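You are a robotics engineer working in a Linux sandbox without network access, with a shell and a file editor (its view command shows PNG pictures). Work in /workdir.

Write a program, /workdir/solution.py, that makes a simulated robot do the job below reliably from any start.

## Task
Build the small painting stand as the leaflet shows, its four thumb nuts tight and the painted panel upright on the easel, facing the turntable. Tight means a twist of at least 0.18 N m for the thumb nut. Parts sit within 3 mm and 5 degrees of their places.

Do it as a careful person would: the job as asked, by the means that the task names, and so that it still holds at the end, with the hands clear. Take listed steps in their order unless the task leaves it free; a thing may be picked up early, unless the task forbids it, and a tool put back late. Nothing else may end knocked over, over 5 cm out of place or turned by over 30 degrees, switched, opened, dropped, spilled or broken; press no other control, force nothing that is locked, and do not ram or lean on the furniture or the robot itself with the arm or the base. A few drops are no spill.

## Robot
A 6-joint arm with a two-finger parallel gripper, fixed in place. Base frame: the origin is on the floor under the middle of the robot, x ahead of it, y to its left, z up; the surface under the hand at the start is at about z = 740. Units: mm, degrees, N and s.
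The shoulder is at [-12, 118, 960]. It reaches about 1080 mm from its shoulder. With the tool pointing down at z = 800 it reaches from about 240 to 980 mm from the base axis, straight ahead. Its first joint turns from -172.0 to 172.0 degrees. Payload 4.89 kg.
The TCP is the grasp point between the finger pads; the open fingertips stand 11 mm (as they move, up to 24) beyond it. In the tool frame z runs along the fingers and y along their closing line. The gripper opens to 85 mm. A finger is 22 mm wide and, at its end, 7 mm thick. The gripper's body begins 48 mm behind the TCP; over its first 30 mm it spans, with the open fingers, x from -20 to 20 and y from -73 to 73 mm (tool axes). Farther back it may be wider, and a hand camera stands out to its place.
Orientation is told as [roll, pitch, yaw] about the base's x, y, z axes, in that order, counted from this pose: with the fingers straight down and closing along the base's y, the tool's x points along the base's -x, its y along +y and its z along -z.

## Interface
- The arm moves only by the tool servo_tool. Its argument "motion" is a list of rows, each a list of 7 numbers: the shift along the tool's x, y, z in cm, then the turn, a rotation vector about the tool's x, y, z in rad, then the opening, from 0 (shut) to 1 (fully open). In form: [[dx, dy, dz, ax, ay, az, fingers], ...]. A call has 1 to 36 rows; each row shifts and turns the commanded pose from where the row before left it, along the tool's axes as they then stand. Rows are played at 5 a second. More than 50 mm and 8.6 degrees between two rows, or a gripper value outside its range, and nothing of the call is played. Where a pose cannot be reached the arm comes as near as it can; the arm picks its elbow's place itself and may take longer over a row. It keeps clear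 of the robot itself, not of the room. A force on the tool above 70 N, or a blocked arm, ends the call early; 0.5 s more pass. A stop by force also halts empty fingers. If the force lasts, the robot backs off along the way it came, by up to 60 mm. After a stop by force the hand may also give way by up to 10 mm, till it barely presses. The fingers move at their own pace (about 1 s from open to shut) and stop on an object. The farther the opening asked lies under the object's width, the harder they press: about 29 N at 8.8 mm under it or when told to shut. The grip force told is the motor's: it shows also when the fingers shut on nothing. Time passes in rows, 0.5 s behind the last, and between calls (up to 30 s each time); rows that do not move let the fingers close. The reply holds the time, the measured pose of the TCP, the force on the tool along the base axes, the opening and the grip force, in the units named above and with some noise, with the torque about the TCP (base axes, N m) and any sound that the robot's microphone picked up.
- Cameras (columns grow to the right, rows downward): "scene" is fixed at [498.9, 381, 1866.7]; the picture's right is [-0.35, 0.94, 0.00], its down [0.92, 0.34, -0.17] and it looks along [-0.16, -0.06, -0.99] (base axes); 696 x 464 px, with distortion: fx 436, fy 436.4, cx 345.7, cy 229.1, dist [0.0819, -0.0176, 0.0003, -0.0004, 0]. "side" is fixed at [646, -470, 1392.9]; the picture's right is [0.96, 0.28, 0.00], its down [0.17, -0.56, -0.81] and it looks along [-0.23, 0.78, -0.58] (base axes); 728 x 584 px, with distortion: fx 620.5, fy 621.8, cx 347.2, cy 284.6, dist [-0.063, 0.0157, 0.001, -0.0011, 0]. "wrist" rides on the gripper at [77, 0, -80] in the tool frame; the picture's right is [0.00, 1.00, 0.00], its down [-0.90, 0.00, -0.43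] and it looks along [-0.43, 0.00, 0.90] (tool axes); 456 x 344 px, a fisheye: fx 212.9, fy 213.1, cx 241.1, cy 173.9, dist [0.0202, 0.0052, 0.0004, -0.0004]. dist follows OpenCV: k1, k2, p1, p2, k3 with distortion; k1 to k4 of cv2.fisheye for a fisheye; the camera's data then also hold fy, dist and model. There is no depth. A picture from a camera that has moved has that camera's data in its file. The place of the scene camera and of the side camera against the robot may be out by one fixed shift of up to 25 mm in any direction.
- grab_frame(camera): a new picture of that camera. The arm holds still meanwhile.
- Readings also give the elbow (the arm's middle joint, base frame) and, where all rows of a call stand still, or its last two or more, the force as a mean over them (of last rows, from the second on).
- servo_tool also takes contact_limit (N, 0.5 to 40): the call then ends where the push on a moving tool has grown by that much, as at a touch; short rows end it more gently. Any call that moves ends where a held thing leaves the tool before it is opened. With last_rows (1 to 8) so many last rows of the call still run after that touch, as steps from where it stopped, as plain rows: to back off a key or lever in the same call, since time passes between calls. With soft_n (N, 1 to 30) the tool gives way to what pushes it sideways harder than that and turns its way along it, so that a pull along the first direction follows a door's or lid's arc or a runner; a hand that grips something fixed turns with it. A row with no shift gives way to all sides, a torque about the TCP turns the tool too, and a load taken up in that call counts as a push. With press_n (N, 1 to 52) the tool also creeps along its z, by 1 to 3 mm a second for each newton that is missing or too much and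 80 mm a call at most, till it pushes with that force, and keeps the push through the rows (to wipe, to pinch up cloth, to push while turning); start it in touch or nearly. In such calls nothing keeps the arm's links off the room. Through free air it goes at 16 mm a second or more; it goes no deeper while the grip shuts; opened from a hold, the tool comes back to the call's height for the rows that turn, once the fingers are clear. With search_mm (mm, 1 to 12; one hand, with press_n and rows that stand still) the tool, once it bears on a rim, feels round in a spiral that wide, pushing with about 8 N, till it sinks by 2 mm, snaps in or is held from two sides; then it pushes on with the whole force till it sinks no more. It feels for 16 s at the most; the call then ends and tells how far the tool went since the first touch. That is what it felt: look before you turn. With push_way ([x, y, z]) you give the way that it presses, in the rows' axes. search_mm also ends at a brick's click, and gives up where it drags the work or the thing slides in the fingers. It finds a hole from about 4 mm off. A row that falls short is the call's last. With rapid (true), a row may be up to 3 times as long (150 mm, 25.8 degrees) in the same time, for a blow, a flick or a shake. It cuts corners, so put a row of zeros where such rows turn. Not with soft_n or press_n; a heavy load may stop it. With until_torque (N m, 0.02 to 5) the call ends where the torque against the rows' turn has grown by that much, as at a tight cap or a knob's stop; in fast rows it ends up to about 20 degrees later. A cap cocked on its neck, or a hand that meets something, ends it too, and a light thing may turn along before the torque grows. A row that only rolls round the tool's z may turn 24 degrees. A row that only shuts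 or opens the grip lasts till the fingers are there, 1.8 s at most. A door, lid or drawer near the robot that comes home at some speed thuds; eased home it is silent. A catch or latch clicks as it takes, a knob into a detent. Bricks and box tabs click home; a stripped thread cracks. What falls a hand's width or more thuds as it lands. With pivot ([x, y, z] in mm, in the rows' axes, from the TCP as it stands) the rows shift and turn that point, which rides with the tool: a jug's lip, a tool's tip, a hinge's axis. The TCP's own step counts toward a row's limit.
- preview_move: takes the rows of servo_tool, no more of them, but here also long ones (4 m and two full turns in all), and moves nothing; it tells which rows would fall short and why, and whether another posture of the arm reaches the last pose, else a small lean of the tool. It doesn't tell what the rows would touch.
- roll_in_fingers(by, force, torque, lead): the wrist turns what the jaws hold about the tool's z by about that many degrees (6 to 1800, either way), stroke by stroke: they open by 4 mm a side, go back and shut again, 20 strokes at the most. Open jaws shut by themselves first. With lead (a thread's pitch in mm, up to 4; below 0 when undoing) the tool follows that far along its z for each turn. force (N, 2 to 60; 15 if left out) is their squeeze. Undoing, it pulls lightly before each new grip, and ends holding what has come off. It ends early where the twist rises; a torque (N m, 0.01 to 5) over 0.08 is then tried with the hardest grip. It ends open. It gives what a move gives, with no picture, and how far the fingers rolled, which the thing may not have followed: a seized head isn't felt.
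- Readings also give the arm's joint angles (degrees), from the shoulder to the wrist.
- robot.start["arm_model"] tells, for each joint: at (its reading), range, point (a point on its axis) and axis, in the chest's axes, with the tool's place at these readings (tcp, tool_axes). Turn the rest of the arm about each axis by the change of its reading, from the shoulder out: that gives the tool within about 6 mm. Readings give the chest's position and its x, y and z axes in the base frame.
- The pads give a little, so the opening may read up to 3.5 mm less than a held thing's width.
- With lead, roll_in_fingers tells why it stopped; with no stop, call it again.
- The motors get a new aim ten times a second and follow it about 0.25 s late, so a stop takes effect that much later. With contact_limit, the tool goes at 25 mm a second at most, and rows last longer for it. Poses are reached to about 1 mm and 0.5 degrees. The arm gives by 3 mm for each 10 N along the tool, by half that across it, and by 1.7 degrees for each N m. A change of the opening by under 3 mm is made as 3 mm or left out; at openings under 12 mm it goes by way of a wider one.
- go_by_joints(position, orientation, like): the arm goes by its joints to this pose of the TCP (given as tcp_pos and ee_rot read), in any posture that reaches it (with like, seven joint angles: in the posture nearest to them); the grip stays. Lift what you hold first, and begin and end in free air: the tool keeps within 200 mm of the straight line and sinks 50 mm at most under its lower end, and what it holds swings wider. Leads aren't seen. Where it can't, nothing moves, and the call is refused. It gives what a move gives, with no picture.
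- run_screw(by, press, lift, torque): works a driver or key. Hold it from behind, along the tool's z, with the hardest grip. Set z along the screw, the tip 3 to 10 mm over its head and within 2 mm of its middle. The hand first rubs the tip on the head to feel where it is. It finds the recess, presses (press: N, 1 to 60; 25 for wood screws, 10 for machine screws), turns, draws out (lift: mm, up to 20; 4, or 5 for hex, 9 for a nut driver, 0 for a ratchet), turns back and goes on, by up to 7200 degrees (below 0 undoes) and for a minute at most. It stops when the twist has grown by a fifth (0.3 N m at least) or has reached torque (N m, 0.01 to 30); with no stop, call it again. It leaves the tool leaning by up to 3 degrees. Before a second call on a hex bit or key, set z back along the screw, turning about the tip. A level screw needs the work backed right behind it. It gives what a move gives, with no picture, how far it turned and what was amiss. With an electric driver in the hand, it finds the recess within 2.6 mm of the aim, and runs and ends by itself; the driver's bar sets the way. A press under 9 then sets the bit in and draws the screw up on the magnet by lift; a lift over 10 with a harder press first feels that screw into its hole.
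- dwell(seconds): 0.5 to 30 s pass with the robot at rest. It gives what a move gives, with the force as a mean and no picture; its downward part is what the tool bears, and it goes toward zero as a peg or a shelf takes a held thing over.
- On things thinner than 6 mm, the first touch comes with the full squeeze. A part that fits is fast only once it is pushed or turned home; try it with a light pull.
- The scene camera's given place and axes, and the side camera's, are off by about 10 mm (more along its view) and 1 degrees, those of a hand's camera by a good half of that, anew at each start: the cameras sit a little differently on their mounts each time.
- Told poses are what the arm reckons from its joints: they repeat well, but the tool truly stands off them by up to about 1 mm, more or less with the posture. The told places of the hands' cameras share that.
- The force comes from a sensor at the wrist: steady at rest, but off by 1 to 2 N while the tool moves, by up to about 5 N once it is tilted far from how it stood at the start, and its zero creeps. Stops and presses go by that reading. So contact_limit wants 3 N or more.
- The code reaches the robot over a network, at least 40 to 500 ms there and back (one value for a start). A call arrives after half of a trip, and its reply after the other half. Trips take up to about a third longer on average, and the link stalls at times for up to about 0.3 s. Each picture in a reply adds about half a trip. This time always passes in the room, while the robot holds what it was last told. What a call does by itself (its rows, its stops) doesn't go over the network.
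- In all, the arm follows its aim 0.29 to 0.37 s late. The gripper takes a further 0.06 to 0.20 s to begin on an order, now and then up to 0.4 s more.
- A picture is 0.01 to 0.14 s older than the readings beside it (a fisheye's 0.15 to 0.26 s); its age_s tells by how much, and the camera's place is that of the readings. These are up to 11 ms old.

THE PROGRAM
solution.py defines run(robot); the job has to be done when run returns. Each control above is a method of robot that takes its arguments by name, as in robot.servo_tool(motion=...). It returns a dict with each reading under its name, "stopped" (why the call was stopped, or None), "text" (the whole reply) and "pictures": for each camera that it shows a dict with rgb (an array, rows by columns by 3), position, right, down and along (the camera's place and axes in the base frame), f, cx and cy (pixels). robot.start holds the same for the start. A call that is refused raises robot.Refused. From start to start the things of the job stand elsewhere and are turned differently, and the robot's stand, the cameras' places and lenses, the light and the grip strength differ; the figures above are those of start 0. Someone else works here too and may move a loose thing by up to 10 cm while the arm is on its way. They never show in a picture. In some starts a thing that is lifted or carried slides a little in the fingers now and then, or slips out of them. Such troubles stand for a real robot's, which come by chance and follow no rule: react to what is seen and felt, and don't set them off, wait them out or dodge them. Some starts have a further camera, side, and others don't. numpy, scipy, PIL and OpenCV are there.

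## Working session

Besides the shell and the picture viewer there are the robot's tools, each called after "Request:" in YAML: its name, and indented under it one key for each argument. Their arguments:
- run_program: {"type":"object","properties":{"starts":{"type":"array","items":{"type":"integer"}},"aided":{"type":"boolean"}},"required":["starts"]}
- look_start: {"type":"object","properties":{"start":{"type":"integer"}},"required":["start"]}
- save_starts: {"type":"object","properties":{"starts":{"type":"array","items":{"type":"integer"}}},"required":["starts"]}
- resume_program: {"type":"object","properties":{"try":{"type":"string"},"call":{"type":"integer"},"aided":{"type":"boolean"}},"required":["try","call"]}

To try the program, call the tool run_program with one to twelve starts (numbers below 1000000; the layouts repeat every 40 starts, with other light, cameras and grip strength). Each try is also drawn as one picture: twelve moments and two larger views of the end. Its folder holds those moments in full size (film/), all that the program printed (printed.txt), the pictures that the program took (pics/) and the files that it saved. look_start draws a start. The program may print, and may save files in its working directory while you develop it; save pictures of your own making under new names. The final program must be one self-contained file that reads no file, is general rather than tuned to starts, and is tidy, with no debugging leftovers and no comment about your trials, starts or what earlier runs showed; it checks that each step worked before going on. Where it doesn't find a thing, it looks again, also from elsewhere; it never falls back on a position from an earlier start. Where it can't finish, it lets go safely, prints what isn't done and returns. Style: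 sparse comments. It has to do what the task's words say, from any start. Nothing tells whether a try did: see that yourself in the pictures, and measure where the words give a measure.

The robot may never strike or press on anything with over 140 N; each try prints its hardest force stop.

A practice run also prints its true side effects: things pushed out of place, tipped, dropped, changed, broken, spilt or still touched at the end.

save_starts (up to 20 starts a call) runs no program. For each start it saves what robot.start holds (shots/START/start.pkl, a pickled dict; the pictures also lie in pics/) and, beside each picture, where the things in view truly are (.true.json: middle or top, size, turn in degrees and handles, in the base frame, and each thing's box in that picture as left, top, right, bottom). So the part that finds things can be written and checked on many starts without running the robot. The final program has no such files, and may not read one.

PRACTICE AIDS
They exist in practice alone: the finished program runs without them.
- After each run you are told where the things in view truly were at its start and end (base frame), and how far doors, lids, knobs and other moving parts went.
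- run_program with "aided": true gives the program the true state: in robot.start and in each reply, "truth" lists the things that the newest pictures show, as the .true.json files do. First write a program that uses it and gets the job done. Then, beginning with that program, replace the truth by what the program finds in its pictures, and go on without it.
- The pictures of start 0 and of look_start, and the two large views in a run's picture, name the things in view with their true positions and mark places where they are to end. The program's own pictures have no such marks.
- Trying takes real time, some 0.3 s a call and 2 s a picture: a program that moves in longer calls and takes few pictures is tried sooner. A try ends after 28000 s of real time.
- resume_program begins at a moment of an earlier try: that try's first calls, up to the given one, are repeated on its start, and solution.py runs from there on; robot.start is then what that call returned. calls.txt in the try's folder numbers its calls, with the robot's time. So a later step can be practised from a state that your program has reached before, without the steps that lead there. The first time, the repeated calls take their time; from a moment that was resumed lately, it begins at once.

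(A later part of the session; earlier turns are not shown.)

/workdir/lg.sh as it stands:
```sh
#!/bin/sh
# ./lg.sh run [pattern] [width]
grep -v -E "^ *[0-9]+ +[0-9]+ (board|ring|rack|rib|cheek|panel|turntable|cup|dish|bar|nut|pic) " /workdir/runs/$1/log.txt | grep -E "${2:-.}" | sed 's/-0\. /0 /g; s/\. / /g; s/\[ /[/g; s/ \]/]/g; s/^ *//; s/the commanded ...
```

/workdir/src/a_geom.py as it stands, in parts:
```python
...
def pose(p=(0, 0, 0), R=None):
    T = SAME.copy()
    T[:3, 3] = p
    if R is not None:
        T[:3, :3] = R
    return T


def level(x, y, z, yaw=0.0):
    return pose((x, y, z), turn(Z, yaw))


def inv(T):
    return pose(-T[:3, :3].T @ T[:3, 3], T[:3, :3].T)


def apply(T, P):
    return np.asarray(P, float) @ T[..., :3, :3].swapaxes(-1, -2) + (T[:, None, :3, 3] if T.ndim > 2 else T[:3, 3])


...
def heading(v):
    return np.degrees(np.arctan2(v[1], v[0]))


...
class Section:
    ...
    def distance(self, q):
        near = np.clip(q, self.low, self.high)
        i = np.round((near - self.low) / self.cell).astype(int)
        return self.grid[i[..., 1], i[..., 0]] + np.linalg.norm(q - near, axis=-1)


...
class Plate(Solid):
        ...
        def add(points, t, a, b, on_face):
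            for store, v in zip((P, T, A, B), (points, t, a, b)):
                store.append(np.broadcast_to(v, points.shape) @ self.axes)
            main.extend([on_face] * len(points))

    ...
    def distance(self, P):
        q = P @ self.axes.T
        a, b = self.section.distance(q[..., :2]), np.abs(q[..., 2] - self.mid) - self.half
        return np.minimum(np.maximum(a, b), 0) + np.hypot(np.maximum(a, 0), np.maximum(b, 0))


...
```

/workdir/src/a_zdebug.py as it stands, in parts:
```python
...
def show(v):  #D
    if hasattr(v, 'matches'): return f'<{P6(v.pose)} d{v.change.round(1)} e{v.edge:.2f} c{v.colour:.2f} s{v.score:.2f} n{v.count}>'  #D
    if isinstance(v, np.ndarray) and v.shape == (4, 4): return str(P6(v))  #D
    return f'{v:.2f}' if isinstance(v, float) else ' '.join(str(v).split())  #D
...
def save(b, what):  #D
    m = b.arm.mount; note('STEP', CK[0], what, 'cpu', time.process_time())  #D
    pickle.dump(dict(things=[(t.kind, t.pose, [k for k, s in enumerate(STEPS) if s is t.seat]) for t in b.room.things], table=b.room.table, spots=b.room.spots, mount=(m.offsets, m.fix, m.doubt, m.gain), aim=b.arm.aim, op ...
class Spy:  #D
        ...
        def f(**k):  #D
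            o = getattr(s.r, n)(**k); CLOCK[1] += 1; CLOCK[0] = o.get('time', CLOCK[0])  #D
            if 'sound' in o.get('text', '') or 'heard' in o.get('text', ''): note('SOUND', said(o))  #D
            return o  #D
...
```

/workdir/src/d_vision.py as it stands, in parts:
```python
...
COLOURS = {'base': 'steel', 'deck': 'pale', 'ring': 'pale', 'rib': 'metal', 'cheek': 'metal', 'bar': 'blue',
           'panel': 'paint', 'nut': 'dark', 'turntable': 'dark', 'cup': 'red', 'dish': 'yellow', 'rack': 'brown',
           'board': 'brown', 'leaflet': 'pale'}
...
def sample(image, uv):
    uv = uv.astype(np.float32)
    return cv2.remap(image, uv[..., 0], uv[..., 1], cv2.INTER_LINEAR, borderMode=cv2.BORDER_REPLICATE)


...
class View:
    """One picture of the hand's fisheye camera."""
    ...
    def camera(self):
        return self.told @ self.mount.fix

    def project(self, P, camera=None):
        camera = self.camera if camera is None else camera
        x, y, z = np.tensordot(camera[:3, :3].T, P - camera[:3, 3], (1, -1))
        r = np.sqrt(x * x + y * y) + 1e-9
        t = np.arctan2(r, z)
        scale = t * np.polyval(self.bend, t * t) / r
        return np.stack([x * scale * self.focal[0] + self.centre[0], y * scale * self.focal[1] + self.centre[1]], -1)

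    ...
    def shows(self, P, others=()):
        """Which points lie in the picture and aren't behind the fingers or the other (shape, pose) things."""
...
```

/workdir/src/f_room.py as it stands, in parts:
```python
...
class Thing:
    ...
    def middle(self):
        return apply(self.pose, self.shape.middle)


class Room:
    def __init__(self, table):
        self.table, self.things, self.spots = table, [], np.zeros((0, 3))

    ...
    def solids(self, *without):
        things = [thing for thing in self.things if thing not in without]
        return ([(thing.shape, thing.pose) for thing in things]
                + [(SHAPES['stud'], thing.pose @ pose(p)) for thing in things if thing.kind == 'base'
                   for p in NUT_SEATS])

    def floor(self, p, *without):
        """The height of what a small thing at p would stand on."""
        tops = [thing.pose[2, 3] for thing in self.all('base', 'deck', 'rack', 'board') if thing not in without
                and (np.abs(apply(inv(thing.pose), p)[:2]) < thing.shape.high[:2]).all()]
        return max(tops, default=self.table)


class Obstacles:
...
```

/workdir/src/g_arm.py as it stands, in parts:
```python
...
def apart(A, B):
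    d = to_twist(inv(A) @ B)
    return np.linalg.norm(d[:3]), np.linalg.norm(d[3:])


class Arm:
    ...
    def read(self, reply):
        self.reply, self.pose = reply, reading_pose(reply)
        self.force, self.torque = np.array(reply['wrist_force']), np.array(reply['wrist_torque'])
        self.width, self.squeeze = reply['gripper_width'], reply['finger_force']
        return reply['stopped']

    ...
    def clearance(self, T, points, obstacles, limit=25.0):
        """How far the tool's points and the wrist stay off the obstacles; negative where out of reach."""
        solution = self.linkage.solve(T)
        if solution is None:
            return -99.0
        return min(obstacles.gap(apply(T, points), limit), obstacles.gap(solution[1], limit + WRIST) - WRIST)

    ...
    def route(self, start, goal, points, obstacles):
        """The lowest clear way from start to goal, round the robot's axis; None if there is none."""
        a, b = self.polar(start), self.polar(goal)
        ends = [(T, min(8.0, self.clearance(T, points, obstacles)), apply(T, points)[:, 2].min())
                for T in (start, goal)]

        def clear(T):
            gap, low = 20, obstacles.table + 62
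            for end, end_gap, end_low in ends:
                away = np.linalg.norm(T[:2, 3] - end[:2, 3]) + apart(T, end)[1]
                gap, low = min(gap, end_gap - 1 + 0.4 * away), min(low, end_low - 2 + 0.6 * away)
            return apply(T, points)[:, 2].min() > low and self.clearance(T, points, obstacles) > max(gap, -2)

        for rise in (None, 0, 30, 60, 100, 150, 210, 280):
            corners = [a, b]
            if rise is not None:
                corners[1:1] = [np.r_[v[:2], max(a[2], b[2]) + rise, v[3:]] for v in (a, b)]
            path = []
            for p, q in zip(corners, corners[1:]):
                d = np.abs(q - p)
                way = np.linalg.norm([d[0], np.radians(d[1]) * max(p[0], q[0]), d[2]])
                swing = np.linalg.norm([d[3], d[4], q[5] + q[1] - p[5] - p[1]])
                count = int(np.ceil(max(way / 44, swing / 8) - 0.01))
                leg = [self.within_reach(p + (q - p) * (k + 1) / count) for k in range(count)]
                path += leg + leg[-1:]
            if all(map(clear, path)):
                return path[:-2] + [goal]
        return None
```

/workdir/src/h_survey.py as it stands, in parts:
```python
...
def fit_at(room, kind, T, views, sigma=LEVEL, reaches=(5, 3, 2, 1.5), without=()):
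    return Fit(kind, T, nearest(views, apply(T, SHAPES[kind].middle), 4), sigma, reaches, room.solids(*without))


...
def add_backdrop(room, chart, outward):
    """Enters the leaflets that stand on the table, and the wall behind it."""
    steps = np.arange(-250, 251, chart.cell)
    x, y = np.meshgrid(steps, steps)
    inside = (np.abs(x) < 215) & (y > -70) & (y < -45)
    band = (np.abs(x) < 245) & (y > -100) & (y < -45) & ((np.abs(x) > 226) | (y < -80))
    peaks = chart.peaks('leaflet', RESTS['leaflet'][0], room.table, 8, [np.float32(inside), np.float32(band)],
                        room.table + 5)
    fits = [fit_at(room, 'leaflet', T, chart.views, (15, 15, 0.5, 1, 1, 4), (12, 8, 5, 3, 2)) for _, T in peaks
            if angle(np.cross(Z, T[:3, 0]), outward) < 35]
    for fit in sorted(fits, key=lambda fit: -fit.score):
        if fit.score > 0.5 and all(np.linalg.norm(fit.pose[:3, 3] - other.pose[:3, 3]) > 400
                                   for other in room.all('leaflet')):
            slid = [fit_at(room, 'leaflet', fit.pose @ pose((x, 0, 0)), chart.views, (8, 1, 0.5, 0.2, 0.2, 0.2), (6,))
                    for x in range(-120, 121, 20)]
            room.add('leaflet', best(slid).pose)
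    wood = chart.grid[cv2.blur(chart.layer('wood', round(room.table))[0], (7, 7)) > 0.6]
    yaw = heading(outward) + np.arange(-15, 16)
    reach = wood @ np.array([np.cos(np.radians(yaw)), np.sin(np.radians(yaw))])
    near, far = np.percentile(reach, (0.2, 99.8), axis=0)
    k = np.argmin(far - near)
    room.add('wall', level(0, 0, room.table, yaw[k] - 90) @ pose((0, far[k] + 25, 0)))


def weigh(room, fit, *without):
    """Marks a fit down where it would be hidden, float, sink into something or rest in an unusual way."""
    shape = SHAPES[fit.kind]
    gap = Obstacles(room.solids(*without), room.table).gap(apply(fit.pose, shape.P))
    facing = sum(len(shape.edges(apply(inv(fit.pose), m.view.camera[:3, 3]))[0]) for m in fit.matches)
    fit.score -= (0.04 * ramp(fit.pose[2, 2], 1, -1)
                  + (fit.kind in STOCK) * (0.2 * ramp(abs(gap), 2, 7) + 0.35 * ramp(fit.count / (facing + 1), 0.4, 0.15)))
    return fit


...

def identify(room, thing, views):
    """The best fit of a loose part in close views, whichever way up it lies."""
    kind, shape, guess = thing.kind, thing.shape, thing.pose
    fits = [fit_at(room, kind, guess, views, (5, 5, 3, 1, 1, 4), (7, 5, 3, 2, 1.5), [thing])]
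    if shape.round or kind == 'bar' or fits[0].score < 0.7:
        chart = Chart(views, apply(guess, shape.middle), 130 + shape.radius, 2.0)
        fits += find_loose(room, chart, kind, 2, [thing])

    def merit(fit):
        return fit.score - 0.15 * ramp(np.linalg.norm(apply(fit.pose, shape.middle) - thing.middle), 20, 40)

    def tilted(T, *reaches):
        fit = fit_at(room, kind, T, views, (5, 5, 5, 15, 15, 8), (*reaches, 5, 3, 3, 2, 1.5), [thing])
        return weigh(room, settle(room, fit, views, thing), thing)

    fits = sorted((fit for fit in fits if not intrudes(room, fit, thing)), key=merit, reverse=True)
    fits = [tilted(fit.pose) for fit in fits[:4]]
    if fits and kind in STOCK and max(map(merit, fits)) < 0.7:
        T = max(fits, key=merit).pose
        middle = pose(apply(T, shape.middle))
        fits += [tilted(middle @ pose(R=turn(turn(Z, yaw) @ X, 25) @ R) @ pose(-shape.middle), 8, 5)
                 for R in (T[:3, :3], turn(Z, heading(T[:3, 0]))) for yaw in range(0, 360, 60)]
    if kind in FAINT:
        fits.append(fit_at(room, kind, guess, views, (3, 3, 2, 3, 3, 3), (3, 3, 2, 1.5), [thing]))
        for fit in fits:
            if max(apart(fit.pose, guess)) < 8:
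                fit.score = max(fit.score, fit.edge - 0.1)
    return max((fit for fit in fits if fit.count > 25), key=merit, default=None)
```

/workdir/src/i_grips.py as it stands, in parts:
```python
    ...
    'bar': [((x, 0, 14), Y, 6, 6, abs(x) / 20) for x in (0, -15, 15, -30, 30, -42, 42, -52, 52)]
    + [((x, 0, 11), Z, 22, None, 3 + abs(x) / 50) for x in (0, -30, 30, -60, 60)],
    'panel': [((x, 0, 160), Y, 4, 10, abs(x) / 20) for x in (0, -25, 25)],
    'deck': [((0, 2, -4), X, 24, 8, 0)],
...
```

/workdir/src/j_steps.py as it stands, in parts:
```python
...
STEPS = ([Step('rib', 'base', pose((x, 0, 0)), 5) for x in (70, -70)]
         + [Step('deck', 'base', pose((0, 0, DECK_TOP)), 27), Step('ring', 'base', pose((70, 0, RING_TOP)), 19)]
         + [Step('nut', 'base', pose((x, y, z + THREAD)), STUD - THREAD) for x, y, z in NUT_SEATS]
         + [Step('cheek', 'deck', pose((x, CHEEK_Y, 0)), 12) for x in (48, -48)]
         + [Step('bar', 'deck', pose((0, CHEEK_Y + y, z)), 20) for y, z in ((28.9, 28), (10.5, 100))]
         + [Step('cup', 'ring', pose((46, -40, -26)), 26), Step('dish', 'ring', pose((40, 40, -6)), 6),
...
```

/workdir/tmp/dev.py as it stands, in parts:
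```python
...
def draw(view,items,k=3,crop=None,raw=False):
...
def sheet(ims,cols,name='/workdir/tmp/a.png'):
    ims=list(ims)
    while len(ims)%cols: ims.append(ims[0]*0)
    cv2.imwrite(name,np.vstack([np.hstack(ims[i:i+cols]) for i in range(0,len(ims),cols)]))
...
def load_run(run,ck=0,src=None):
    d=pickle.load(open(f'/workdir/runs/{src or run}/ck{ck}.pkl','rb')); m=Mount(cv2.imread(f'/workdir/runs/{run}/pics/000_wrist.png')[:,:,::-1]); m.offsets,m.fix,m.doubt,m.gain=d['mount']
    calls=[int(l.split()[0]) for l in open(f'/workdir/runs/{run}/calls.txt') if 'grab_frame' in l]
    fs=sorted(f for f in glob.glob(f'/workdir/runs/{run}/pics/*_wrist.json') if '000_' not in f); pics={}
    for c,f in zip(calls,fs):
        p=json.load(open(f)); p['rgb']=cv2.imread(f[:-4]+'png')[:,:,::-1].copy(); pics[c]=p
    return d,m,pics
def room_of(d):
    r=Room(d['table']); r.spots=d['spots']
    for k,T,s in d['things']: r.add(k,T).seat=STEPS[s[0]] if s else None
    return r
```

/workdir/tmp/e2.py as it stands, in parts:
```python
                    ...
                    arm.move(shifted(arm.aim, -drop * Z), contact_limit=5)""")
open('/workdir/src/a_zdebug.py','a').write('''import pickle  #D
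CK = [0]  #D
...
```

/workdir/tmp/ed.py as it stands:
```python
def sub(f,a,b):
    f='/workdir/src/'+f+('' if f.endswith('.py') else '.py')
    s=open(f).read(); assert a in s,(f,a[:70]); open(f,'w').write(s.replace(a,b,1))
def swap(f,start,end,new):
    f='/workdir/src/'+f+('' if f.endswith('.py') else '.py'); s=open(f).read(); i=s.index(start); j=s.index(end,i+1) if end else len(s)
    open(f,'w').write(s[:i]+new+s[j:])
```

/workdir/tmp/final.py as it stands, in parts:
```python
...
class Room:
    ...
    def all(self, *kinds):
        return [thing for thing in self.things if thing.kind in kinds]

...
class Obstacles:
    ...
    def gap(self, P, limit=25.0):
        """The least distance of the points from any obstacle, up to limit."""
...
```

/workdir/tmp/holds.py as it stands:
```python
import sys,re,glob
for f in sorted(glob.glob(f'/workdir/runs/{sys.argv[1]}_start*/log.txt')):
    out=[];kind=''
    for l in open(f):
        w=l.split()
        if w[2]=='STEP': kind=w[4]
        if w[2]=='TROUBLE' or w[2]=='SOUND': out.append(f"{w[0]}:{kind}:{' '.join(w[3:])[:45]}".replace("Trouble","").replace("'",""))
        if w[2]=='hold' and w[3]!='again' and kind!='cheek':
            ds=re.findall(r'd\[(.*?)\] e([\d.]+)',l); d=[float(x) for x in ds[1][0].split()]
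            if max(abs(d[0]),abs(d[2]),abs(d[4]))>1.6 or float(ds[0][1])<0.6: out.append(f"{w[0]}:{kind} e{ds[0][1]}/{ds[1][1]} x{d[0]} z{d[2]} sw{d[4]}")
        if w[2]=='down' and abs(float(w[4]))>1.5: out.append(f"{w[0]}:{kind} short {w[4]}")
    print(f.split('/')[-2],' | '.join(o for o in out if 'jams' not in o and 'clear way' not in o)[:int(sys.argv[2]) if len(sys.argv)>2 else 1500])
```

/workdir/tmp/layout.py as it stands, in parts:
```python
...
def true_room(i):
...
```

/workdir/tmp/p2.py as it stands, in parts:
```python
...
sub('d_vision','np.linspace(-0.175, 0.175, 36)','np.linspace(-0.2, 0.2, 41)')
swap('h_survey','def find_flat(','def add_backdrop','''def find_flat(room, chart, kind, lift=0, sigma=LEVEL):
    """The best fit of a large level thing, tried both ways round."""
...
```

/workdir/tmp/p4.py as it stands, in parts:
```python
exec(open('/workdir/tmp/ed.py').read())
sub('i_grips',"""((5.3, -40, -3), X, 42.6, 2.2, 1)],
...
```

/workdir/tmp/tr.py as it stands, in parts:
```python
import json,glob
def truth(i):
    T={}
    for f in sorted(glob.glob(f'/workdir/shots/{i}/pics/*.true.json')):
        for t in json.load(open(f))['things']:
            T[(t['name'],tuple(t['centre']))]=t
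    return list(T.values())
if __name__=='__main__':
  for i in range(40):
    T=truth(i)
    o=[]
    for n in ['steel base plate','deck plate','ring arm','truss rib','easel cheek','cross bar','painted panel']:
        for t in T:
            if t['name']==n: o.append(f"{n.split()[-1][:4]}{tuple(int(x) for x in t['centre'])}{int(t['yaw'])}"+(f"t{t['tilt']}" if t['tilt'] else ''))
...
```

View /workdir/tmp/a.png

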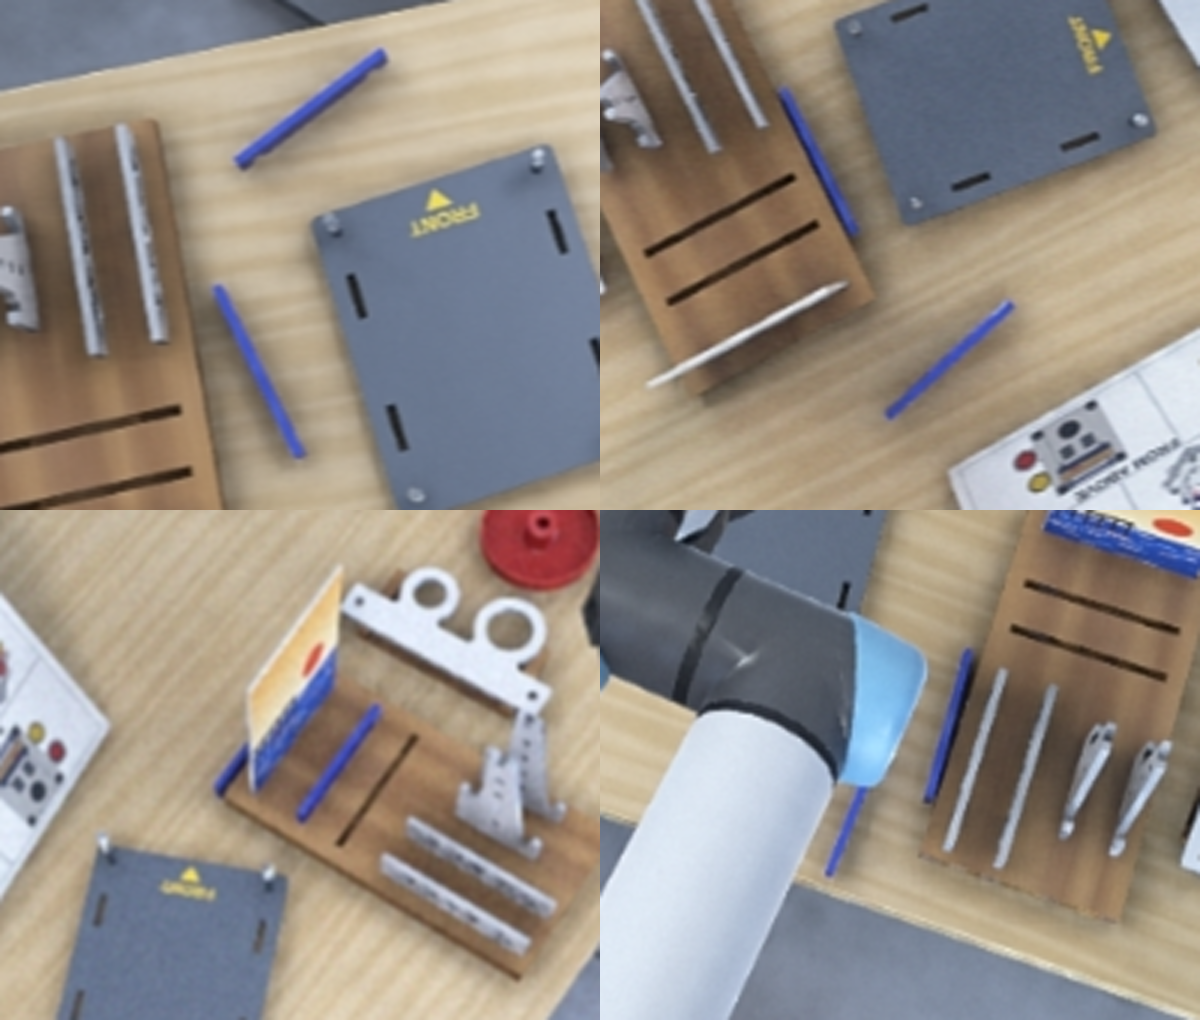

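```bash
cd /workdir && cat > tmp/p5.py <<'EOF'
exec(open('/workdir/tmp/ed.py').read())
sub('i_grips',"""    + [((x, 0, 11), Z, 22, None, 3 + abs(x) / 50) for x in (0, -30, 30, -60, 60)],
""","""    + [((x, 0, 20), Y, 6, 1, 4 + abs(x) / 20) for x in (0, -25, 25, -48, 48)]
    + [((x, 0, 11), Z, 22, None, 3 + abs(x) / 50) for x in (0, -30, 30, -60, 60)],
""")
EOF
python3 tmp/p5.py; (python3 tmp/pl.py 2 14 18 19 36 > tmp/o1.txt 2>&1 &) ; python3 tmp/pl.py 5 21 23 8 0  > tmp/o2.txt 2>&1; sleep 12; sort -n tmp/o1.txt tmp/o2.txt
cat > tmp/pl3.py <<'EOF'
exec(open('/workdir/tmp/dev.py').read()); exec(open('/workdir/tmp/layout.py').read())
for i in range(40):
    room=true_room(i); B=room.all('base')[0].pose
    print(i,[(t.kind,apply(inv(B),t.middle)[:2].round().astype(int).tolist()) for t in room.all('bar','nut','cup','dish','turntable','cheek','panel','rib') if abs((q:=apply(inv(B),t.middle))[0]-20)<165 and abs(q[1])<150],end='; ')
EOF
python3 tmp/pl3.py | tr -d "' "
```

```text
0 15s bar[c12 l50/50 w6]
2 21s 
5 34s bar[c12 l30/30 w6]
8 18s bar[c13 l10/10 w22] NOWAY[c13 l50/40 w22][c8 l70/20 w6]
14 8s bar[c10 l0/0 w6]
18 15s bar[c12 l50/50 w6]
19 9s nut[c2 l10/10 w26]
21 16s bar[c12 l50/50 w6]; bar STUCK
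23 9s 
36 7s bar[c8 l0/0 w6]
0[];1[(turntable,[183,124])];2[(bar,[176,-70])];3[(rib,[182,-40])];4[(rib,[173,-41])];5[(bar,[144,-19])];6[];7[(bar,[140,-88])];8[];9[];10[];11[];12[];13[(bar,[157,36])];14[(bar,[-13,149])];15[];16[(bar,[-112,-147])];17[];18[(rib,[184,-78])];19[];20[];21[];22[(bar,[120,96])];23[(bar,[-143,-58])];24[(bar,[170,93])];25[(bar,[173,46])];26[(rib,[184,86])];27[(cup,[142,-21])];28[(rib,[179,-120]),(bar,[117,142])];29[(bar,[169,44])];30[];31[(rib,[151,-39]),(bar,[128,128])];32[(bar,[178,106]),(nut,[-100,-144])];33[];34[];35[];36[(bar,[176,-124])];37[(rib,[170,-97]),(nut,[-95,-149])];38[(bar,[160,111])];39[(bar,[-128,16])];
```

```bash
cd /workdir && cat > tmp/p6.py <<'EOF'
exec(open('/workdir/tmp/ed.py').read())
sub('i_grips',"Y, 6, 1, 4 + abs(x) / 20)","Y, 6, 1, 8 + abs(x) / 20)")
sub('g_arm',"""        ends = [(T, min(8.0, self.clearance(T, points, obstacles)), apply(T, points)[:, 2].min())
                for T in (start, goal)]

        def clear(T):
""","""        ends = [(T, self.clearance(T, points, obstacles), apply(T, points)[:, 2].min()) for T in (start, goal)]

        def clear(T, margin):
""")
sub('g_arm',"min(gap, end_gap - 1 + 0.4 * away)","min(gap, min(end_gap, margin) - 1 + 0.4 * away)")
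sub('g_arm',"for rise in (None, 0, 30, 60, 100, 150, 210, 280):","for margin, rise in itertools.product((8, 1.5), (None, 0, 30, 60, 100, 150, 210, 280)):")
sub('g_arm',"if all(map(clear, path)):","if all(clear(T, margin) for T in path):")
EOF
python3 tmp/p6.py; (python3 tmp/pl.py 0 14 36 > tmp/o1.txt 2>&1 &) ; python3 tmp/pl.py 8 5 > tmp/o2.txt 2>&1; sleep 2; sort -n tmp/o1.txt tmp/o2.txt; python3 tmp/holds.py 025 600
```

```text
0 25s bar[c14 l30/30 w6]
5 17s bar[c16 l30/30 w6]
8 30s bar[c13 l10/10 w22][c13 l50/40 w22][c8 l70/20 w6]
14 7s bar[c14 l0/0 w6]
36 7s bar[c12 l0/0 w6]
025_start40 52:rib short 7.42 | 104:deck:Slipped(it slipped out of the fingers) | 194:nut e0.88/0.90 x-0.8 z-3.0 sw-0.1 | 523:cheek:Slipped(it slipped out of the fingers) | 534:cheek:(it is no longer where it was) | 556:cheek:(the grip missed it) | 569:cheek:(the fingers met something) | 603:cheek:(there is no room to grip the cheek)
025_start41 90:rib:(there is no room to grip the rib) | 129:rib:(there is no room to grip the rib) | 135:rib:(there is no room to grip the rib) | 141:rib:(there is no room to grip the rib) | 179:rib:(there is no room to grip the rib)
025_start42 99:deck e0.96/0.96 x-0.4 z-8.1 sw-0.0 | 110:ring:(there is no room to grip the ring) | 116:ring:(there is no room to grip the ring) | 122:ring:(there is no room to grip the ring) | 128:ring:(there is no room to grip the ring) | 134:ring:(there is no room to grip the ring)
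025_start43 52:rib short 4.25 | 103:deck e0.92/0.95 x-0.1 z-8.6 sw-0.1 | 556:bar short -3.48 | 564:bar:(there is no room to grip the bar) | 606:bar short -3.95 | 626:cup e0.78/0.78 x-0.2 z-4.5 sw-0.1 | 672:dish e0.70/0.71 x-0.7 z-3.3 sw0.0 | 695:turntable e0.96/0.95 x-1.3 z-3.2 sw0.0
025_start44 121:ring e0.75/0.75 x0.5 z-3.8 sw0.0 | 167:nut e0.99/1.00 x-0.5 z-3.2 sw-0.1 | 190:nut e0.98/1.00 x-1.4 z-2.7 sw-0.1 | 192:nut short 1.54 | 213:nut e0.98/0.99 x-0.9 z-2.8 sw-0.1 | 553:bar short -3.02 | 572:bar:Slipped(it slipped out of the fingers) | 586:bar:(the fingers met something) | 628:bar e0.72/0.93 x-0.3 z1.7 sw1.2 | 630:bar short 7.06 | 634:bar:(it cannot be set down) | 637:bar e0.84/0.98 x0.9 z0.2 sw1.8 | 661:bar short 6.78 | 682:bar e0.76/0.94 x-2.5 z0.3 sw0.5 | 684:bar short -3.84 | 749:turntable:Slipped(it slipped out of the fingers)
025_start45 106:deck e0.89/0.90 x-0.4 z-4.1 sw-0.0 | 129:ring e0.97/0.98 x-0.6 z-2.4 sw1.3 | 131:ring short -3.29 | 599:bar:(there is no room to grip the bar) | 617:bar e0.97/0.97 x-0.6 z-1.9 sw0.8 | 640:bar e0.99/0.99 x-1.2 z-3.3 sw2.0 | 642:bar short -3.37
025_start46 148:nut e0.80/0.80 x-0.5 z-2.7 sw-0.0 | 799:bar e0.90/0.91 x-0.2 z-2.0 sw1.9 | 844:bar e0.78/0.91 x-0.4 z-3.4 sw2.5 | 846:bar short -2.71
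025_start47 54:rib short 2.07 | 150:nut e0.90/0.90 x-1.1 z-3.7 sw-0.1 | 173:nut e0.95/0.96 x-1.4 z-3.4 sw-0.1 | 219:nut e0.95/0.97 x-1.5 z-3.1 sw-0.1 | 577:bar e0.92/0.95 x0.6 z1.0 sw-2.3 | 579:bar short 4.46 | 621:dish:Slipped(it slipped out of the fingers) | 641:dish e0.83/0.86 x-0.7 z-3.2 sw0.0 | 686:panel:Slipped(it slipped out of the fingers) | 698:panel:(there is no room to grip the panel) | 704:panel:(there is no room to grip the panel) | 710:panel:(there is no room to grip the panel) | 716:panel:(there is no room to grip the panel)
025_start48 150:nut e0.89/0.90 x-0.9 z-3.0 sw-0.1 | 152:nut short 6.84 | 181:nut e0.91/0.91 x-0.5 z-3.5 sw-0.1 | 534:bar e0.94/0.97 x-0.7 z-2.9 sw1.5 | 536:bar short -4.15
025_start49 52:rib short 3.57 | 97:deck e0.96/0.97 x-0.1 z-8.1 sw-0.1 | 143:nut e0.93/0.93 x-0.4 z-3.5 sw-0.1 | 214:nut short 5.98 | 580:bar e0.94/0.95 x-0.6 z-1.9 sw0.8 | 626:dish e0.83/0.82 x-0.7 z-3.9 sw-0.0 | 674:panel short -1.51
025_start50 96:deck e0.90/0.90 x-0.0 z-4.2 sw0.0 | 165:nut e0.98/0.99 x-0.7 z-3.1 sw-0.1 | 211:nut e0.97/0.98 x-0.9 z-3.2 sw-0.1 | 544:bar short -3.33 | 568:bar short -3.74 | 588:cup e0.79/0.83 x0.2 z-4.7 sw-0.1
025_start51 50:rib:Slipped(it slipped out of the fingers) | 94:rib short 2.57 | 146:ring e0.50/0.52 x0.2 z0.2 sw0.9 | 171:nut short 6.27 | 239:nut e0.89/0.90 x-1.0 z-2.7 sw-0.1 | 504:cheek short 17.28 | 552:bar short -4.30 | 596:bar short -4.72 | 662:turntable e0.95/0.97 x-0.6 z-3.5 sw0.0 | 664:turntable short -1.62
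```

```bash
cd /workdir && cat tmp/pics.py; for s in 40 44 47 51; do grep -B3 -A1 Slipped runs/025_start$s/log.txt | cut -c1-110 | grep -v " pic "; done; sed -n '518,526p' runs/025_start40/calls.txt | cut -c1-200; grep -n " pic " runs/025_start40/log.txt | awk '$2>=523 && $2<580 {printf "%s ", $2}'; grep -n " pic " runs/025_start47/log.txt | awk '$2>=686 {printf "%s ", $2}'
```

```text
import sys,glob,cv2,numpy as np
run=sys.argv[1]; want=[int(a) for a in sys.argv[2:]]
calls=[int(l.split()[0]) for l in open(f'/workdir/runs/{run}/calls.txt') if 'grab_frame' in l]
fs=sorted(f for f in glob.glob(f'/workdir/runs/{run}/pics/*_wrist.png') if '000_' not in f)
m=dict(zip(calls,fs)); ims=[]
for c in want:
    c=min(m,key=lambda k:abs(k-c)); im=cv2.imread(m[c]); cv2.putText(im,str(c),(4,16),0,.6,(0,255,255),2); ims.append(im)
cols=min(3,len(ims)) if len(ims)!=4 else 2
while len(ims)%cols: ims.append(ims[0]*0)
cv2.imwrite('/workdir/tmp/a.png',np.vstack([np.hstack(ims[i:i+cols]) for i in range(0,len(ims),cols)]))
 98   242 pick <[271.7 532.6 762.7 0. -0.1 -45.8] d[ 0. 0.3 0.2 -0. -0.1 0. ] e1.00 c0.87 s0.93 n427> 0.42 [ 0
103   250 grip 23.90 29.80 [-1. -1.7 2.8] [ 0.3 0.2 -0.1 0.1 -0.1 0.1]
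104   252 TROUBLE Slipped('it slipped out of the fingers')
--
515  1184 pick <[600.4 108.1 758.5 0.1 0.1 -35.8] d[-0.1 -0. 0. 0. 0. 0.1] e0.88 c0.79 s0.83 n162> 0.38 [ 0. 9
520  1193 grip 5.90 29.00 [-0.4 -0.7 0.5] [ 0.3 0.1 -0. -0.2 -0. 0.1]
523  1198 TROUBLE Slipped('it slipped out of the fingers')
564  1303 pick <[518.3 677. 740.7 -0.1 -0. -53. ] d[-1. 0.6 -0.1 -0. 0.1 -0. ] e0.97 c0.71 s0.84 n134> 0.38 [ 
569  1312 grip 5.90 35.30 [ 0.4 -0.8 0.2] [-0.6 -0.3 -0.4 0.1 -0.1 -0.3]
572  1316 TROUBLE Slipped('it slipped out of the fingers')
--
741  1723 pick <[ 91.2 756.2 744.2 0. -0. 178.7] d[ 0. 0.5 -0.3 -0. 0. -0. ] e0.99 c0.62 s0.81 n94> 1.79 [ 0. 
746  1733 grip 52.40 35.20 [ 0.9 -0.6 0.5] [0. 0.3 0. 0. 0.2 0. ]
749  1738 TROUBLE Slipped('it slipped out of the fingers')
615  1437 pick <[666.5 414.6 752.4 0. -0. 120.2] d[-0.1 -0.1 -0.1 0. 0. -0. ] e0.82 c0.64 s0.73 n89> 1.21 [ 0.
620  1447 grip 50.30 38.90 [ 0. -0.1 2.5] [-0.3 0.4 -0.1 0.3 -0. -0. ]
621  1449 TROUBLE Slipped('it slipped out of the fingers')
--
678  1577 pick <[ 658.8 -229.8 745. 3.7 -0.1 -90.5] d[-0.6 0. -0. -0. 0.2 -0.6] e0.95 c0.83 s0.89 n177> 2.40 [
683  1586 grip 4.10 35.80 [0.1 0.4 0. ] [ 0.1 0.2 0.1 0. -0. -0.1]
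686  1591 TROUBLE Slipped('it slipped out of the fingers')
 43   112 pick <[516.4 255.5 757.6 -0. 0. -43.7] d[ 0.3 0.2 -0. 0. 0. 0. ] e0.99 c0.89 s0.94 n109> 0.10 [ 0. 0
 48   120 grip 6.10 40.70 [0. 0.6 0.5] [ 0.3 -0.2 0.2 -0.1 0.1 0.1]
 50   122 TROUBLE Slipped('it slipped out of the fingers')
518 1190.4 s servo_tool
519 1191.9 s servo_tool
520 1193.1 s servo_tool
521 1194.4 s servo_tool
522 1195.4 s servo_tool
523 1197.7 s servo_tool
524 1199.2 s servo_tool
525 1202.5 s servo_tool
526 1204.7 s go_by_joints
523 531 1142 1148 1159 1175 1185 1193 1198 1205 1223 1232 1239 1244 1259 1278 1289 1298 1301 1315 1326 1349 1362 1369 1374 1384 1403 1414 1425 1430 1437 1459 1463 1472 1491 1500 1510 1516 1525 1543 1552 1560 1565 1577 1601 1606 1611 1616 1624 1630 1638 1643 1652 1657 
```

```bash
cd /workdir && ./lg.sh 025_start40 . 150 | awk '$1>=523' | head -20; grep " pic " runs/025_start40/log.txt | awk '$1>=523 && $1<580 {printf "%s ", $1}'; grep " pic " runs/025_start47/log.txt | awk '$1>=686 {printf "%s ", $1}'; python3 tmp/pics.py 025_start40 529 531 534 541 544 551; cp tmp/a.png tmp/b.png;  python3 tmp/pics.py 025_start47 692 695 698
```

```text
523  1198 TROUBLE Slipped('it slipped out of the fingers')
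531  1218 inspect cheek <[567.4 131.1 758.5 -0.2 0 -35.7] d[0 0 0 0 0 0.] e0.72 c0.57 s0.65 n354>
534  1223 pick <[567.6 131.4 758.4 -0.3 0 -35.9] d[0.2 0.3 0 0 0 -0.2] e0.45 c0.32 s0.39 n182> 9.53 [17.6 6.7 82 172.9 29.8 -3.5]
534  1223 TROUBLE Trouble('it is no longer where it was')
542  1245 inspect cheek <[568.9 152 765.5 1.3 -1.7 -16.1] d[-0.8 -0.2 -1.9 0.3 -1 -0.3] e0.19 c0.04 s0.12 n286>
546  1253 inspect cheek <[568.3 131.3 758.4 0.1 -0.2 -35.7] d[0.6 0 -0.1 0.1 -0.3 0] e0.86 c0.60 s0.76 n364>
549  1258 pick <[568.4 131.3 758.5 0.1 -0.1 -35.6] d[0.1 0 0.1 0 0 0.1] e0.82 c0.72 s0.77 n162> 0.39 [0 9 118.2 180 0 90]
554  1271 grip 18.30 30.00 [2.2 -2.2 0.9] [-1 1.1 -1.3 -0.9 -0.1 0]
556  1274 TROUBLE Trouble('the grip missed it')
563  1286 inspect cheek <[565.3 133.2 758.4 -0.1 -1 -36.6] d[0 0 0 0 0 -0.] e0.81 c0.65 s0.73 n351>
566  1294 pick <[565.2 133.4 758.5 -0.1 -1 -36.4] d[-0.1 0.2 0 0.1 0 0.2] e0.76 c0.70 s0.73 n162> 0.64 [0 7 103.2 180 0 90]
568  1298 touch [-1.2 1.1 -10.8 -0.2 0.1 0.1] [0.2 -1.4 -0.6]
569  1300 TROUBLE Trouble('the fingers met something')
577  1318 inspect cheek <[562.8 135.3 760.1 0.2 -1.3 -33.1] d[-0.4 0.2 -0.2 0.3 0.7 1.1] e0.38 c0.32 s0.35 n356>
579  1324 inspect cheek <[564.1 133.9 759 -0.1 -6.6 -36.2] d[0 0 0 -0.1 -0.1 -0.1] e0.56 c0.45 s0.51 n527>
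581  1330 inspect cheek <[564 133.6 759.1 -0.1 -6.6 -36.2] d[-0.1 -0.3 0.1 0 -0.1 0] e0.61 c0.49 s0.55 n712>
597  1354 candidate cheek <[1068.5 53.4 747.4 63 89.3 -149.6] d[8.1 3.2 4.5 -0.4 0.6 -0.7] e0.37 c0.40 s0.37 n120>
603  1375 inspect cheek <[1068.9 51.8 747.9 -56.4 90 78.4] d[0.4 -0.1 -1.4 0 0 -0.2] e0.74 c0.59 s0.65 n59>
603  1375 TROUBLE Trouble('there is no room to grip the cheek')
529 531 534 540 542 544 546 549 561 563 566 575 577 579 692 694 696 698 702 704 708 710 714 716 
```

View /workdir/tmp/b.png

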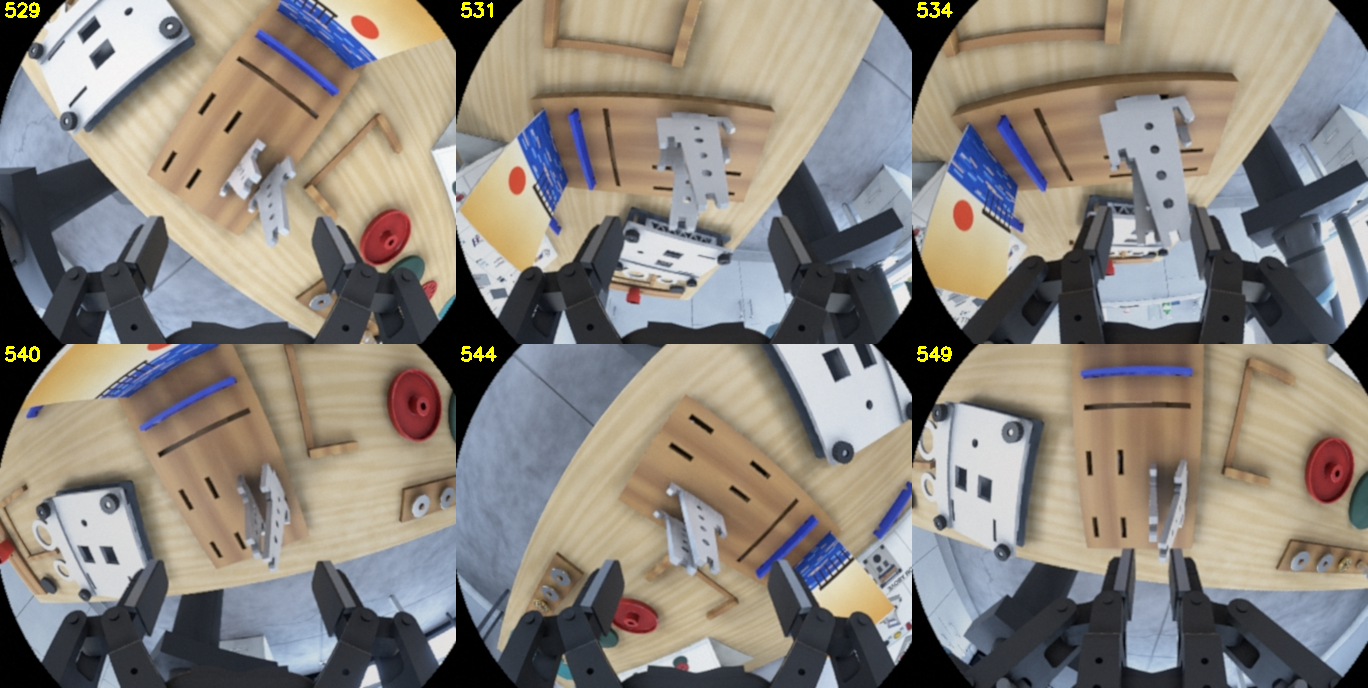

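View /workdir/tmp/a.png

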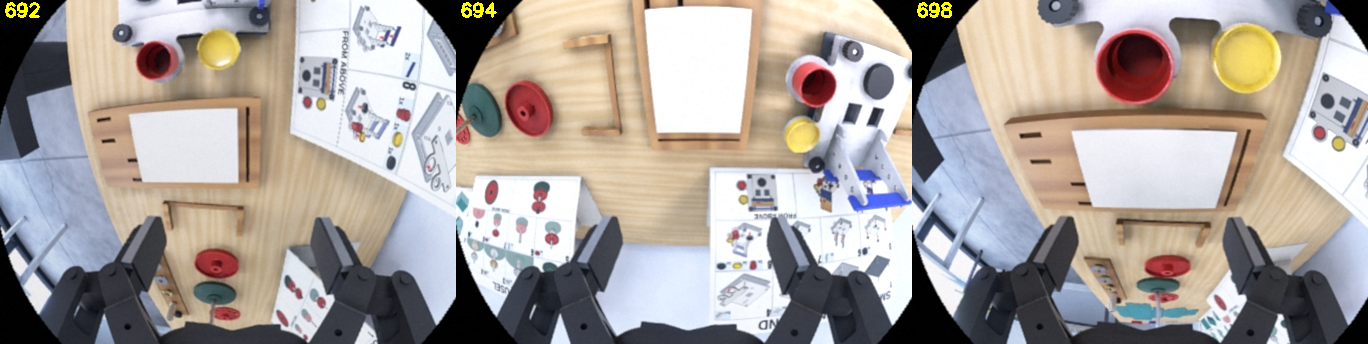

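```bash
cd /workdir && cat > tmp/p7.py <<'EOF'
exec(open('/workdir/tmp/ed.py').read())
sub('h_survey','''def identify(room, thing, views):''','''def colour_volume(room, thing, views, low, cell, size):
    """How well each cell of a box fits the part's colour; what other parts account for counts little."""
    P = (low + cell * np.moveaxis(np.indices(size), 0, -1)).reshape(size[0], -1, 3)
    total = 0
    for view in views:
        cap = np.ones(view.rgb.shape[:2], np.float32)
        for other in room.things:
            if other is not thing and COLOURS.get(other.kind, 'brown') != 'brown':
                points = apply(other.pose, other.shape.P)
                points = points[view.shows(points)]
                if len(points):
                    cv2.fillConvexPoly(cap, cv2.convexHull(view.project(points).astype(np.int32)), 0.45)
        uv = view.project(P)
        seen = sample(view.clear, uv / 4)
        total = total + 0.4 + seen * (sample(np.minimum(view.maps[COLOURS[thing.kind]], cap), uv) - 0.4)
    return total.reshape(size) / len(views)


def attitudes(room, thing, views, count=3000, cell=4.0):
    """Poses of a plate, at any slant, in which it fills what shows its colour; found by random climbing."""
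    shape, chance, reach = thing.shape, np.random.default_rng(0), 110 + thing.shape.radius
    low, size = np.r_[thing.middle[:2] - reach, room.table - cell], np.array([2 * reach, 2 * reach, 220]) // cell
    volume = colour_volume(room, thing, views, low, cell, size.astype(int))
    volume[..., 0] = 0
    P = chance.uniform(shape.low - 14, shape.high + 14, (4000, 3)) - shape.middle
    P -= np.outer(P @ shape.axes[2], shape.axes[2])
    away = shape.distance(P + shape.middle)
    P = np.vstack([P[away < -1][:60], P[(away > 5) & (away < 14)][:40]])

    def suit(R, p):
        cells = np.clip((P @ R.as_matrix().swapaxes(1, 2) + (p - low)[:, None]) / cell + 0.5, 0, size - 1)
        values = volume[tuple(np.moveaxis(cells.astype(int), -1, 0))]
        return values[:, :60].mean(1) - 0.6 * values[:, 60:].mean(1)

    odds = volume.ravel().astype(float) ** 6
    p = low + cell * np.c_[np.unravel_index(chance.choice(len(odds), count, p=odds / odds.sum()), volume.shape)]
    R = Rotation.from_quat(chance.normal(size=(count, 4)))
    score = suit(R, p)
    for step in np.geomspace(16, 1.5, 110):
        jump = chance.normal(0, step, (count, 6)) * (chance.random((count, 6)) < 0.5)
        S, q = R * Rotation.from_rotvec(jump[:, :3], degrees=True), p + jump[:, 3:]
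        new = suit(S, q)
        better = (new > score)[:, None]
        R, p, score = Rotation.from_quat(np.where(better, S.as_quat(), R.as_quat())), np.where(better, q, p), np.maximum(new, score)
    found = []
    for k in np.argsort(-score)[:400]:
        T = pose(p[k], R[int(k)].as_matrix()) @ pose(-shape.middle)
        if len(found) < 24 and all(sum(apart(T, U)) > 14 for U in found):
            found.append(T)
    return found


def identify(room, thing, views):''')
EOF
python3 tmp/p7.py; cat > tmp/f1.py <<'EOF'
exec(open('/workdir/tmp/dev.py').read())
def note(*a): pass
d,m,pics=load_run('025_start40',9); room=room_of(d)
th=min(room.all('cheek'),key=lambda t:np.linalg.norm(t.pose[:2,3]-(600,108)))
ims=[]
for cs in ((529,531),(540,542),(540,542,544)):
    views=[View(pics[c],m,85) for c in cs]; t0=time.time()
    Ts=attitudes(room,th,views); t1=time.time()
    fits=[fit_at(room,'cheek',T,views,(6,6,6,12,12,12),(8,5,3,3,2,1.5),[th]) for T in Ts]
    order=np.argsort([-f.score for f in fits]); print(cs,round(t1-t0,1),round(time.time()-t1,1))
    for k in order[:4]: print(k,show(fits[k]),round(Obstacles(room.solids(th),room.table).gap(apply(fits[k].pose,th.shape.P)),1))
    ims+=[draw(v,[('cheek',fits[order[0]].pose)],3,(420,420)) for v in views[-2:]]
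sheet(ims,3)
EOF
python3 tmp/f1.py
```

```text
(529, 531) 3.5 2.0
3 <[461.3  -9.1 733.2  95.4  40.   45.2] d[ -2.3   3.8 -18.2  17.4 -24.2  -6. ] e0.44 c0.46 s0.45 n345> -41.1
0 <[525.4 -89.1 719.7 -73.6  40.5  45. ] d[-10.1  -0.9 -15.6  30.4 -12.5  -8.2] e0.45 c0.45 s0.45 n350> -51.4
12 <[ 517.7  -92.6  710.5   73.1  -40.4 -135. ] d[  5.3  -4.6 -29.2  21.6 -37.7   0. ] e0.45 c0.44 s0.44 n363> -60.6
14 <[ 518.5  -93.   710.8   73.7  -40.4 -135. ] d[  0.7   3.8 -24.9  23.7 -39.6   6.6] e0.45 c0.44 s0.44 n363> -60.4
(540, 542) 3.6 2.0
4 <[421.7  53.8 765.1 102.2  20.2  44.9] d[ 0.8  4.9  3.3  8.6 -8.9 -5.2] e0.39 c0.37 s0.38 n372> -17.4
0 <[ 470.6  -47.6  713.1   78.5  -44.4 -135.3] d[ -1.   -0.  -20.7  27.2 -24.9   3.2] e0.33 c0.33 s0.33 n387> -57.1
2 <[ 370.7   56.7  715.7  -70.   -44.6 -135.2] d[  2.4   7.5 -16.4  18.3 -27.7  -6.2] e0.33 c0.32 s0.33 n384> -53.1
5 <[ 467.9  -44.4  713.4   78.3  -44.4 -135.2] d[  5.6  -7.6 -26.5  17.6   0.9 -11.2] e0.31 c0.33 s0.32 n394> -56.8
(540, 542, 544) 3.8 2.5
11 <[453.4  21.2 765.5 102.4  18.7  45. ] d[  3.7   8.    3.8  16.2 -11.1  -7.6] e0.42 c0.40 s0.41 n504> -17.4
16 <[ 465.8    7.4  762.6  -92.1  -18.9 -134.9] d[  5.9   2.8   5.6  15.5 -23.8  -5.3] e0.38 c0.38 s0.38 n494> -18.1
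0 <[ 410.3   63.1  762.7  -91.2  -18.8 -135. ] d[  1.9   2.2   1.7   4.1 -19.4  -3.5] e0.37 c0.36 s0.37 n584> -17.3
6 <[ 505.7  -35.7  760.2  100.8  -22.3 -136. ] d[  4.1   1.9   1.6   7.9 -11.9   6.4] e0.28 c0.28 s0.28 n513> -21.5
```

```bash
cd /workdir && cat > tmp/p8.py <<'EOF'
exec(open('/workdir/tmp/ed.py').read())
swap('h_survey','''    yaw = heading(outward) + np.arange(-15, 16)
''','def weigh(','''    frame = min((level(0, 0, room.table, heading(outward) - 90 + yaw) for yaw in range(-15, 16)),
                key=lambda T: np.ptp(np.percentile(wood @ T[:2, 1], (0.2, 99.8))))
    room.top = frame[:2, :2], *np.percentile(wood @ frame[:2, :2], (0.2, 99.8), axis=0)
    room.add('wall', frame @ pose((0, room.top[2][1] + 25, 0)))


''')
sub('h_survey','''"""Enters the leaflets that stand on the table, and the wall behind it."""''','''"""Enters the table's outline, the leaflets that stand on it and the wall behind it."""''')
sub('f_room',"self.table, self.things, self.spots = table, [], np.zeros((0, 3))","self.table, self.top, self.things, self.spots = table, None, [], np.zeros((0, 3))")
sub('f_room','''    def floor(self, p''','''    def over_table(self, P, margin=0):
        axes, low, high = self.top
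        return ((P[..., :2] @ axes > low + margin) & (P[..., :2] @ axes < high - margin)).all(-1)

    def floor(self, p''')
sub('h_survey','''        uv = view.project(P)
        seen = sample(view.clear, uv / 4)
        total = total + 0.4 + seen * (sample(np.minimum(view.maps[COLOURS[thing.kind]], cap), uv) - 0.4)
    return total.reshape(size) / len(views)
''','''        uv, eye = view.project(P), view.camera[:3, 3]
        behind = eye + (P - eye) * (eye[2] - room.table) / np.maximum(eye[2] - P[..., 2:], 1)
        own = sample(np.minimum(view.maps[COLOURS[thing.kind]], cap), uv)
        own = np.minimum(own, 0.3 + room.over_table(behind, 15))
        total = total + 0.3 + sample(view.clear, uv / 4) * (own - 0.3)
    return (total * room.over_table(P, -20)).reshape(size) / len(views)
''')
sub('a_zdebug',"spots=b.room.spots,","spots=b.room.spots, top=b.room.top,")
EOF
python3 tmp/p8.py; python3 - <<'EOF'
s=open('/workdir/tmp/dev.py').read()
s=s.replace("""    for k,T,s in d['things']: r.add(k,T).seat=STEPS[s[0]] if s else None
""","""    for k,T,s in d['things']: r.add(k,T).seat=STEPS[s[0]] if s else None
    A=r.all('wall')[0].pose; q=r.spots[:,:2]@A[:2,:2]
    r.top=d.get('top') or (A[:2,:2],q.min(0)-35,np.r_[q[:,0].max()+35,A[:2,3]@A[:2,1]-25])
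""")
open('/workdir/tmp/dev.py','w').write(s)
EOF
python3 tmp/f1.py
```

```text
(529, 531) 3.5 1.9
2 <[604.2 113.3 767.1  12.1  -0.3 -35.3] d[-2.3  2.3 -1.8 -0.3  0.3 -5. ] e0.71 c0.64 s0.68 n388> -6.3
0 <[604.2 113.3 767.1  12.   -0.3 -35.3] d[-0.1  1.6  2.2 -3.2 -0.6  4. ] e0.71 c0.64 s0.68 n388> -6.3
16 <[604.1 113.4 766.6  12.3   0.1 -35.3] d[ -2.5   5.3  12.8 -11.6  -4.5   7. ] e0.68 c0.63 s0.66 n386> -6.8
3 <[604.2 113.5 766.6  12.8   0.5 -35.3] d[ -4.5   6.5   7.2 -10.4  -2.1  -5.7] e0.65 c0.59 s0.62 n385> -6.9
(540, 542) 3.5 2.2
11 <[601.9 114.6 767.3  11.8 -14.7 -35.8] d[  4.6  -1.1 -21.4   2.8   3.    6.1] e0.77 c0.70 s0.74 n299> -6.0
8 <[601.9 114.6 767.2  11.7 -14.7 -35.8] d[ -1.7  -4.3 -15.3  -3.5   6.1   3.2] e0.77 c0.70 s0.73 n299> -6.0
23 <[601.9 114.6 767.2  11.7 -14.7 -35.8] d[ 2.4  4.5 -3.8  2.3 -1.3  9.7] e0.77 c0.70 s0.73 n299> -6.1
0 <[601.9 114.6 767.2  11.8 -14.7 -35.8] d[  1.4  -1.3 -13.8   1.9   3.2  -1.1] e0.77 c0.70 s0.73 n299> -6.0
(540, 542, 544) 3.6 3.2
20 <[602.1 114.8 767.6  11.9 -14.8 -35.9] d[ -0.4   1.  -13.4   3.7   2.6  -9.4] e0.77 c0.72 s0.75 n416> -5.7
8 <[602.1 114.8 767.6  11.9 -14.8 -35.9] d[ -1.5  -1.9 -16.8  -1.4   4.6   1.8] e0.77 c0.72 s0.75 n416> -5.7
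16 <[602.1 114.8 767.5  11.9 -14.7 -35.9] d[ 5.   4.1 -4.7  1.  -0.7  9. ] e0.77 c0.72 s0.74 n416> -5.8
15 <[602.1 114.8 767.6  11.9 -14.8 -35.9] d[  4.2  -1.7 -20.4  -1.1   6.9  11.5] e0.77 c0.72 s0.74 n416> -5.7
```

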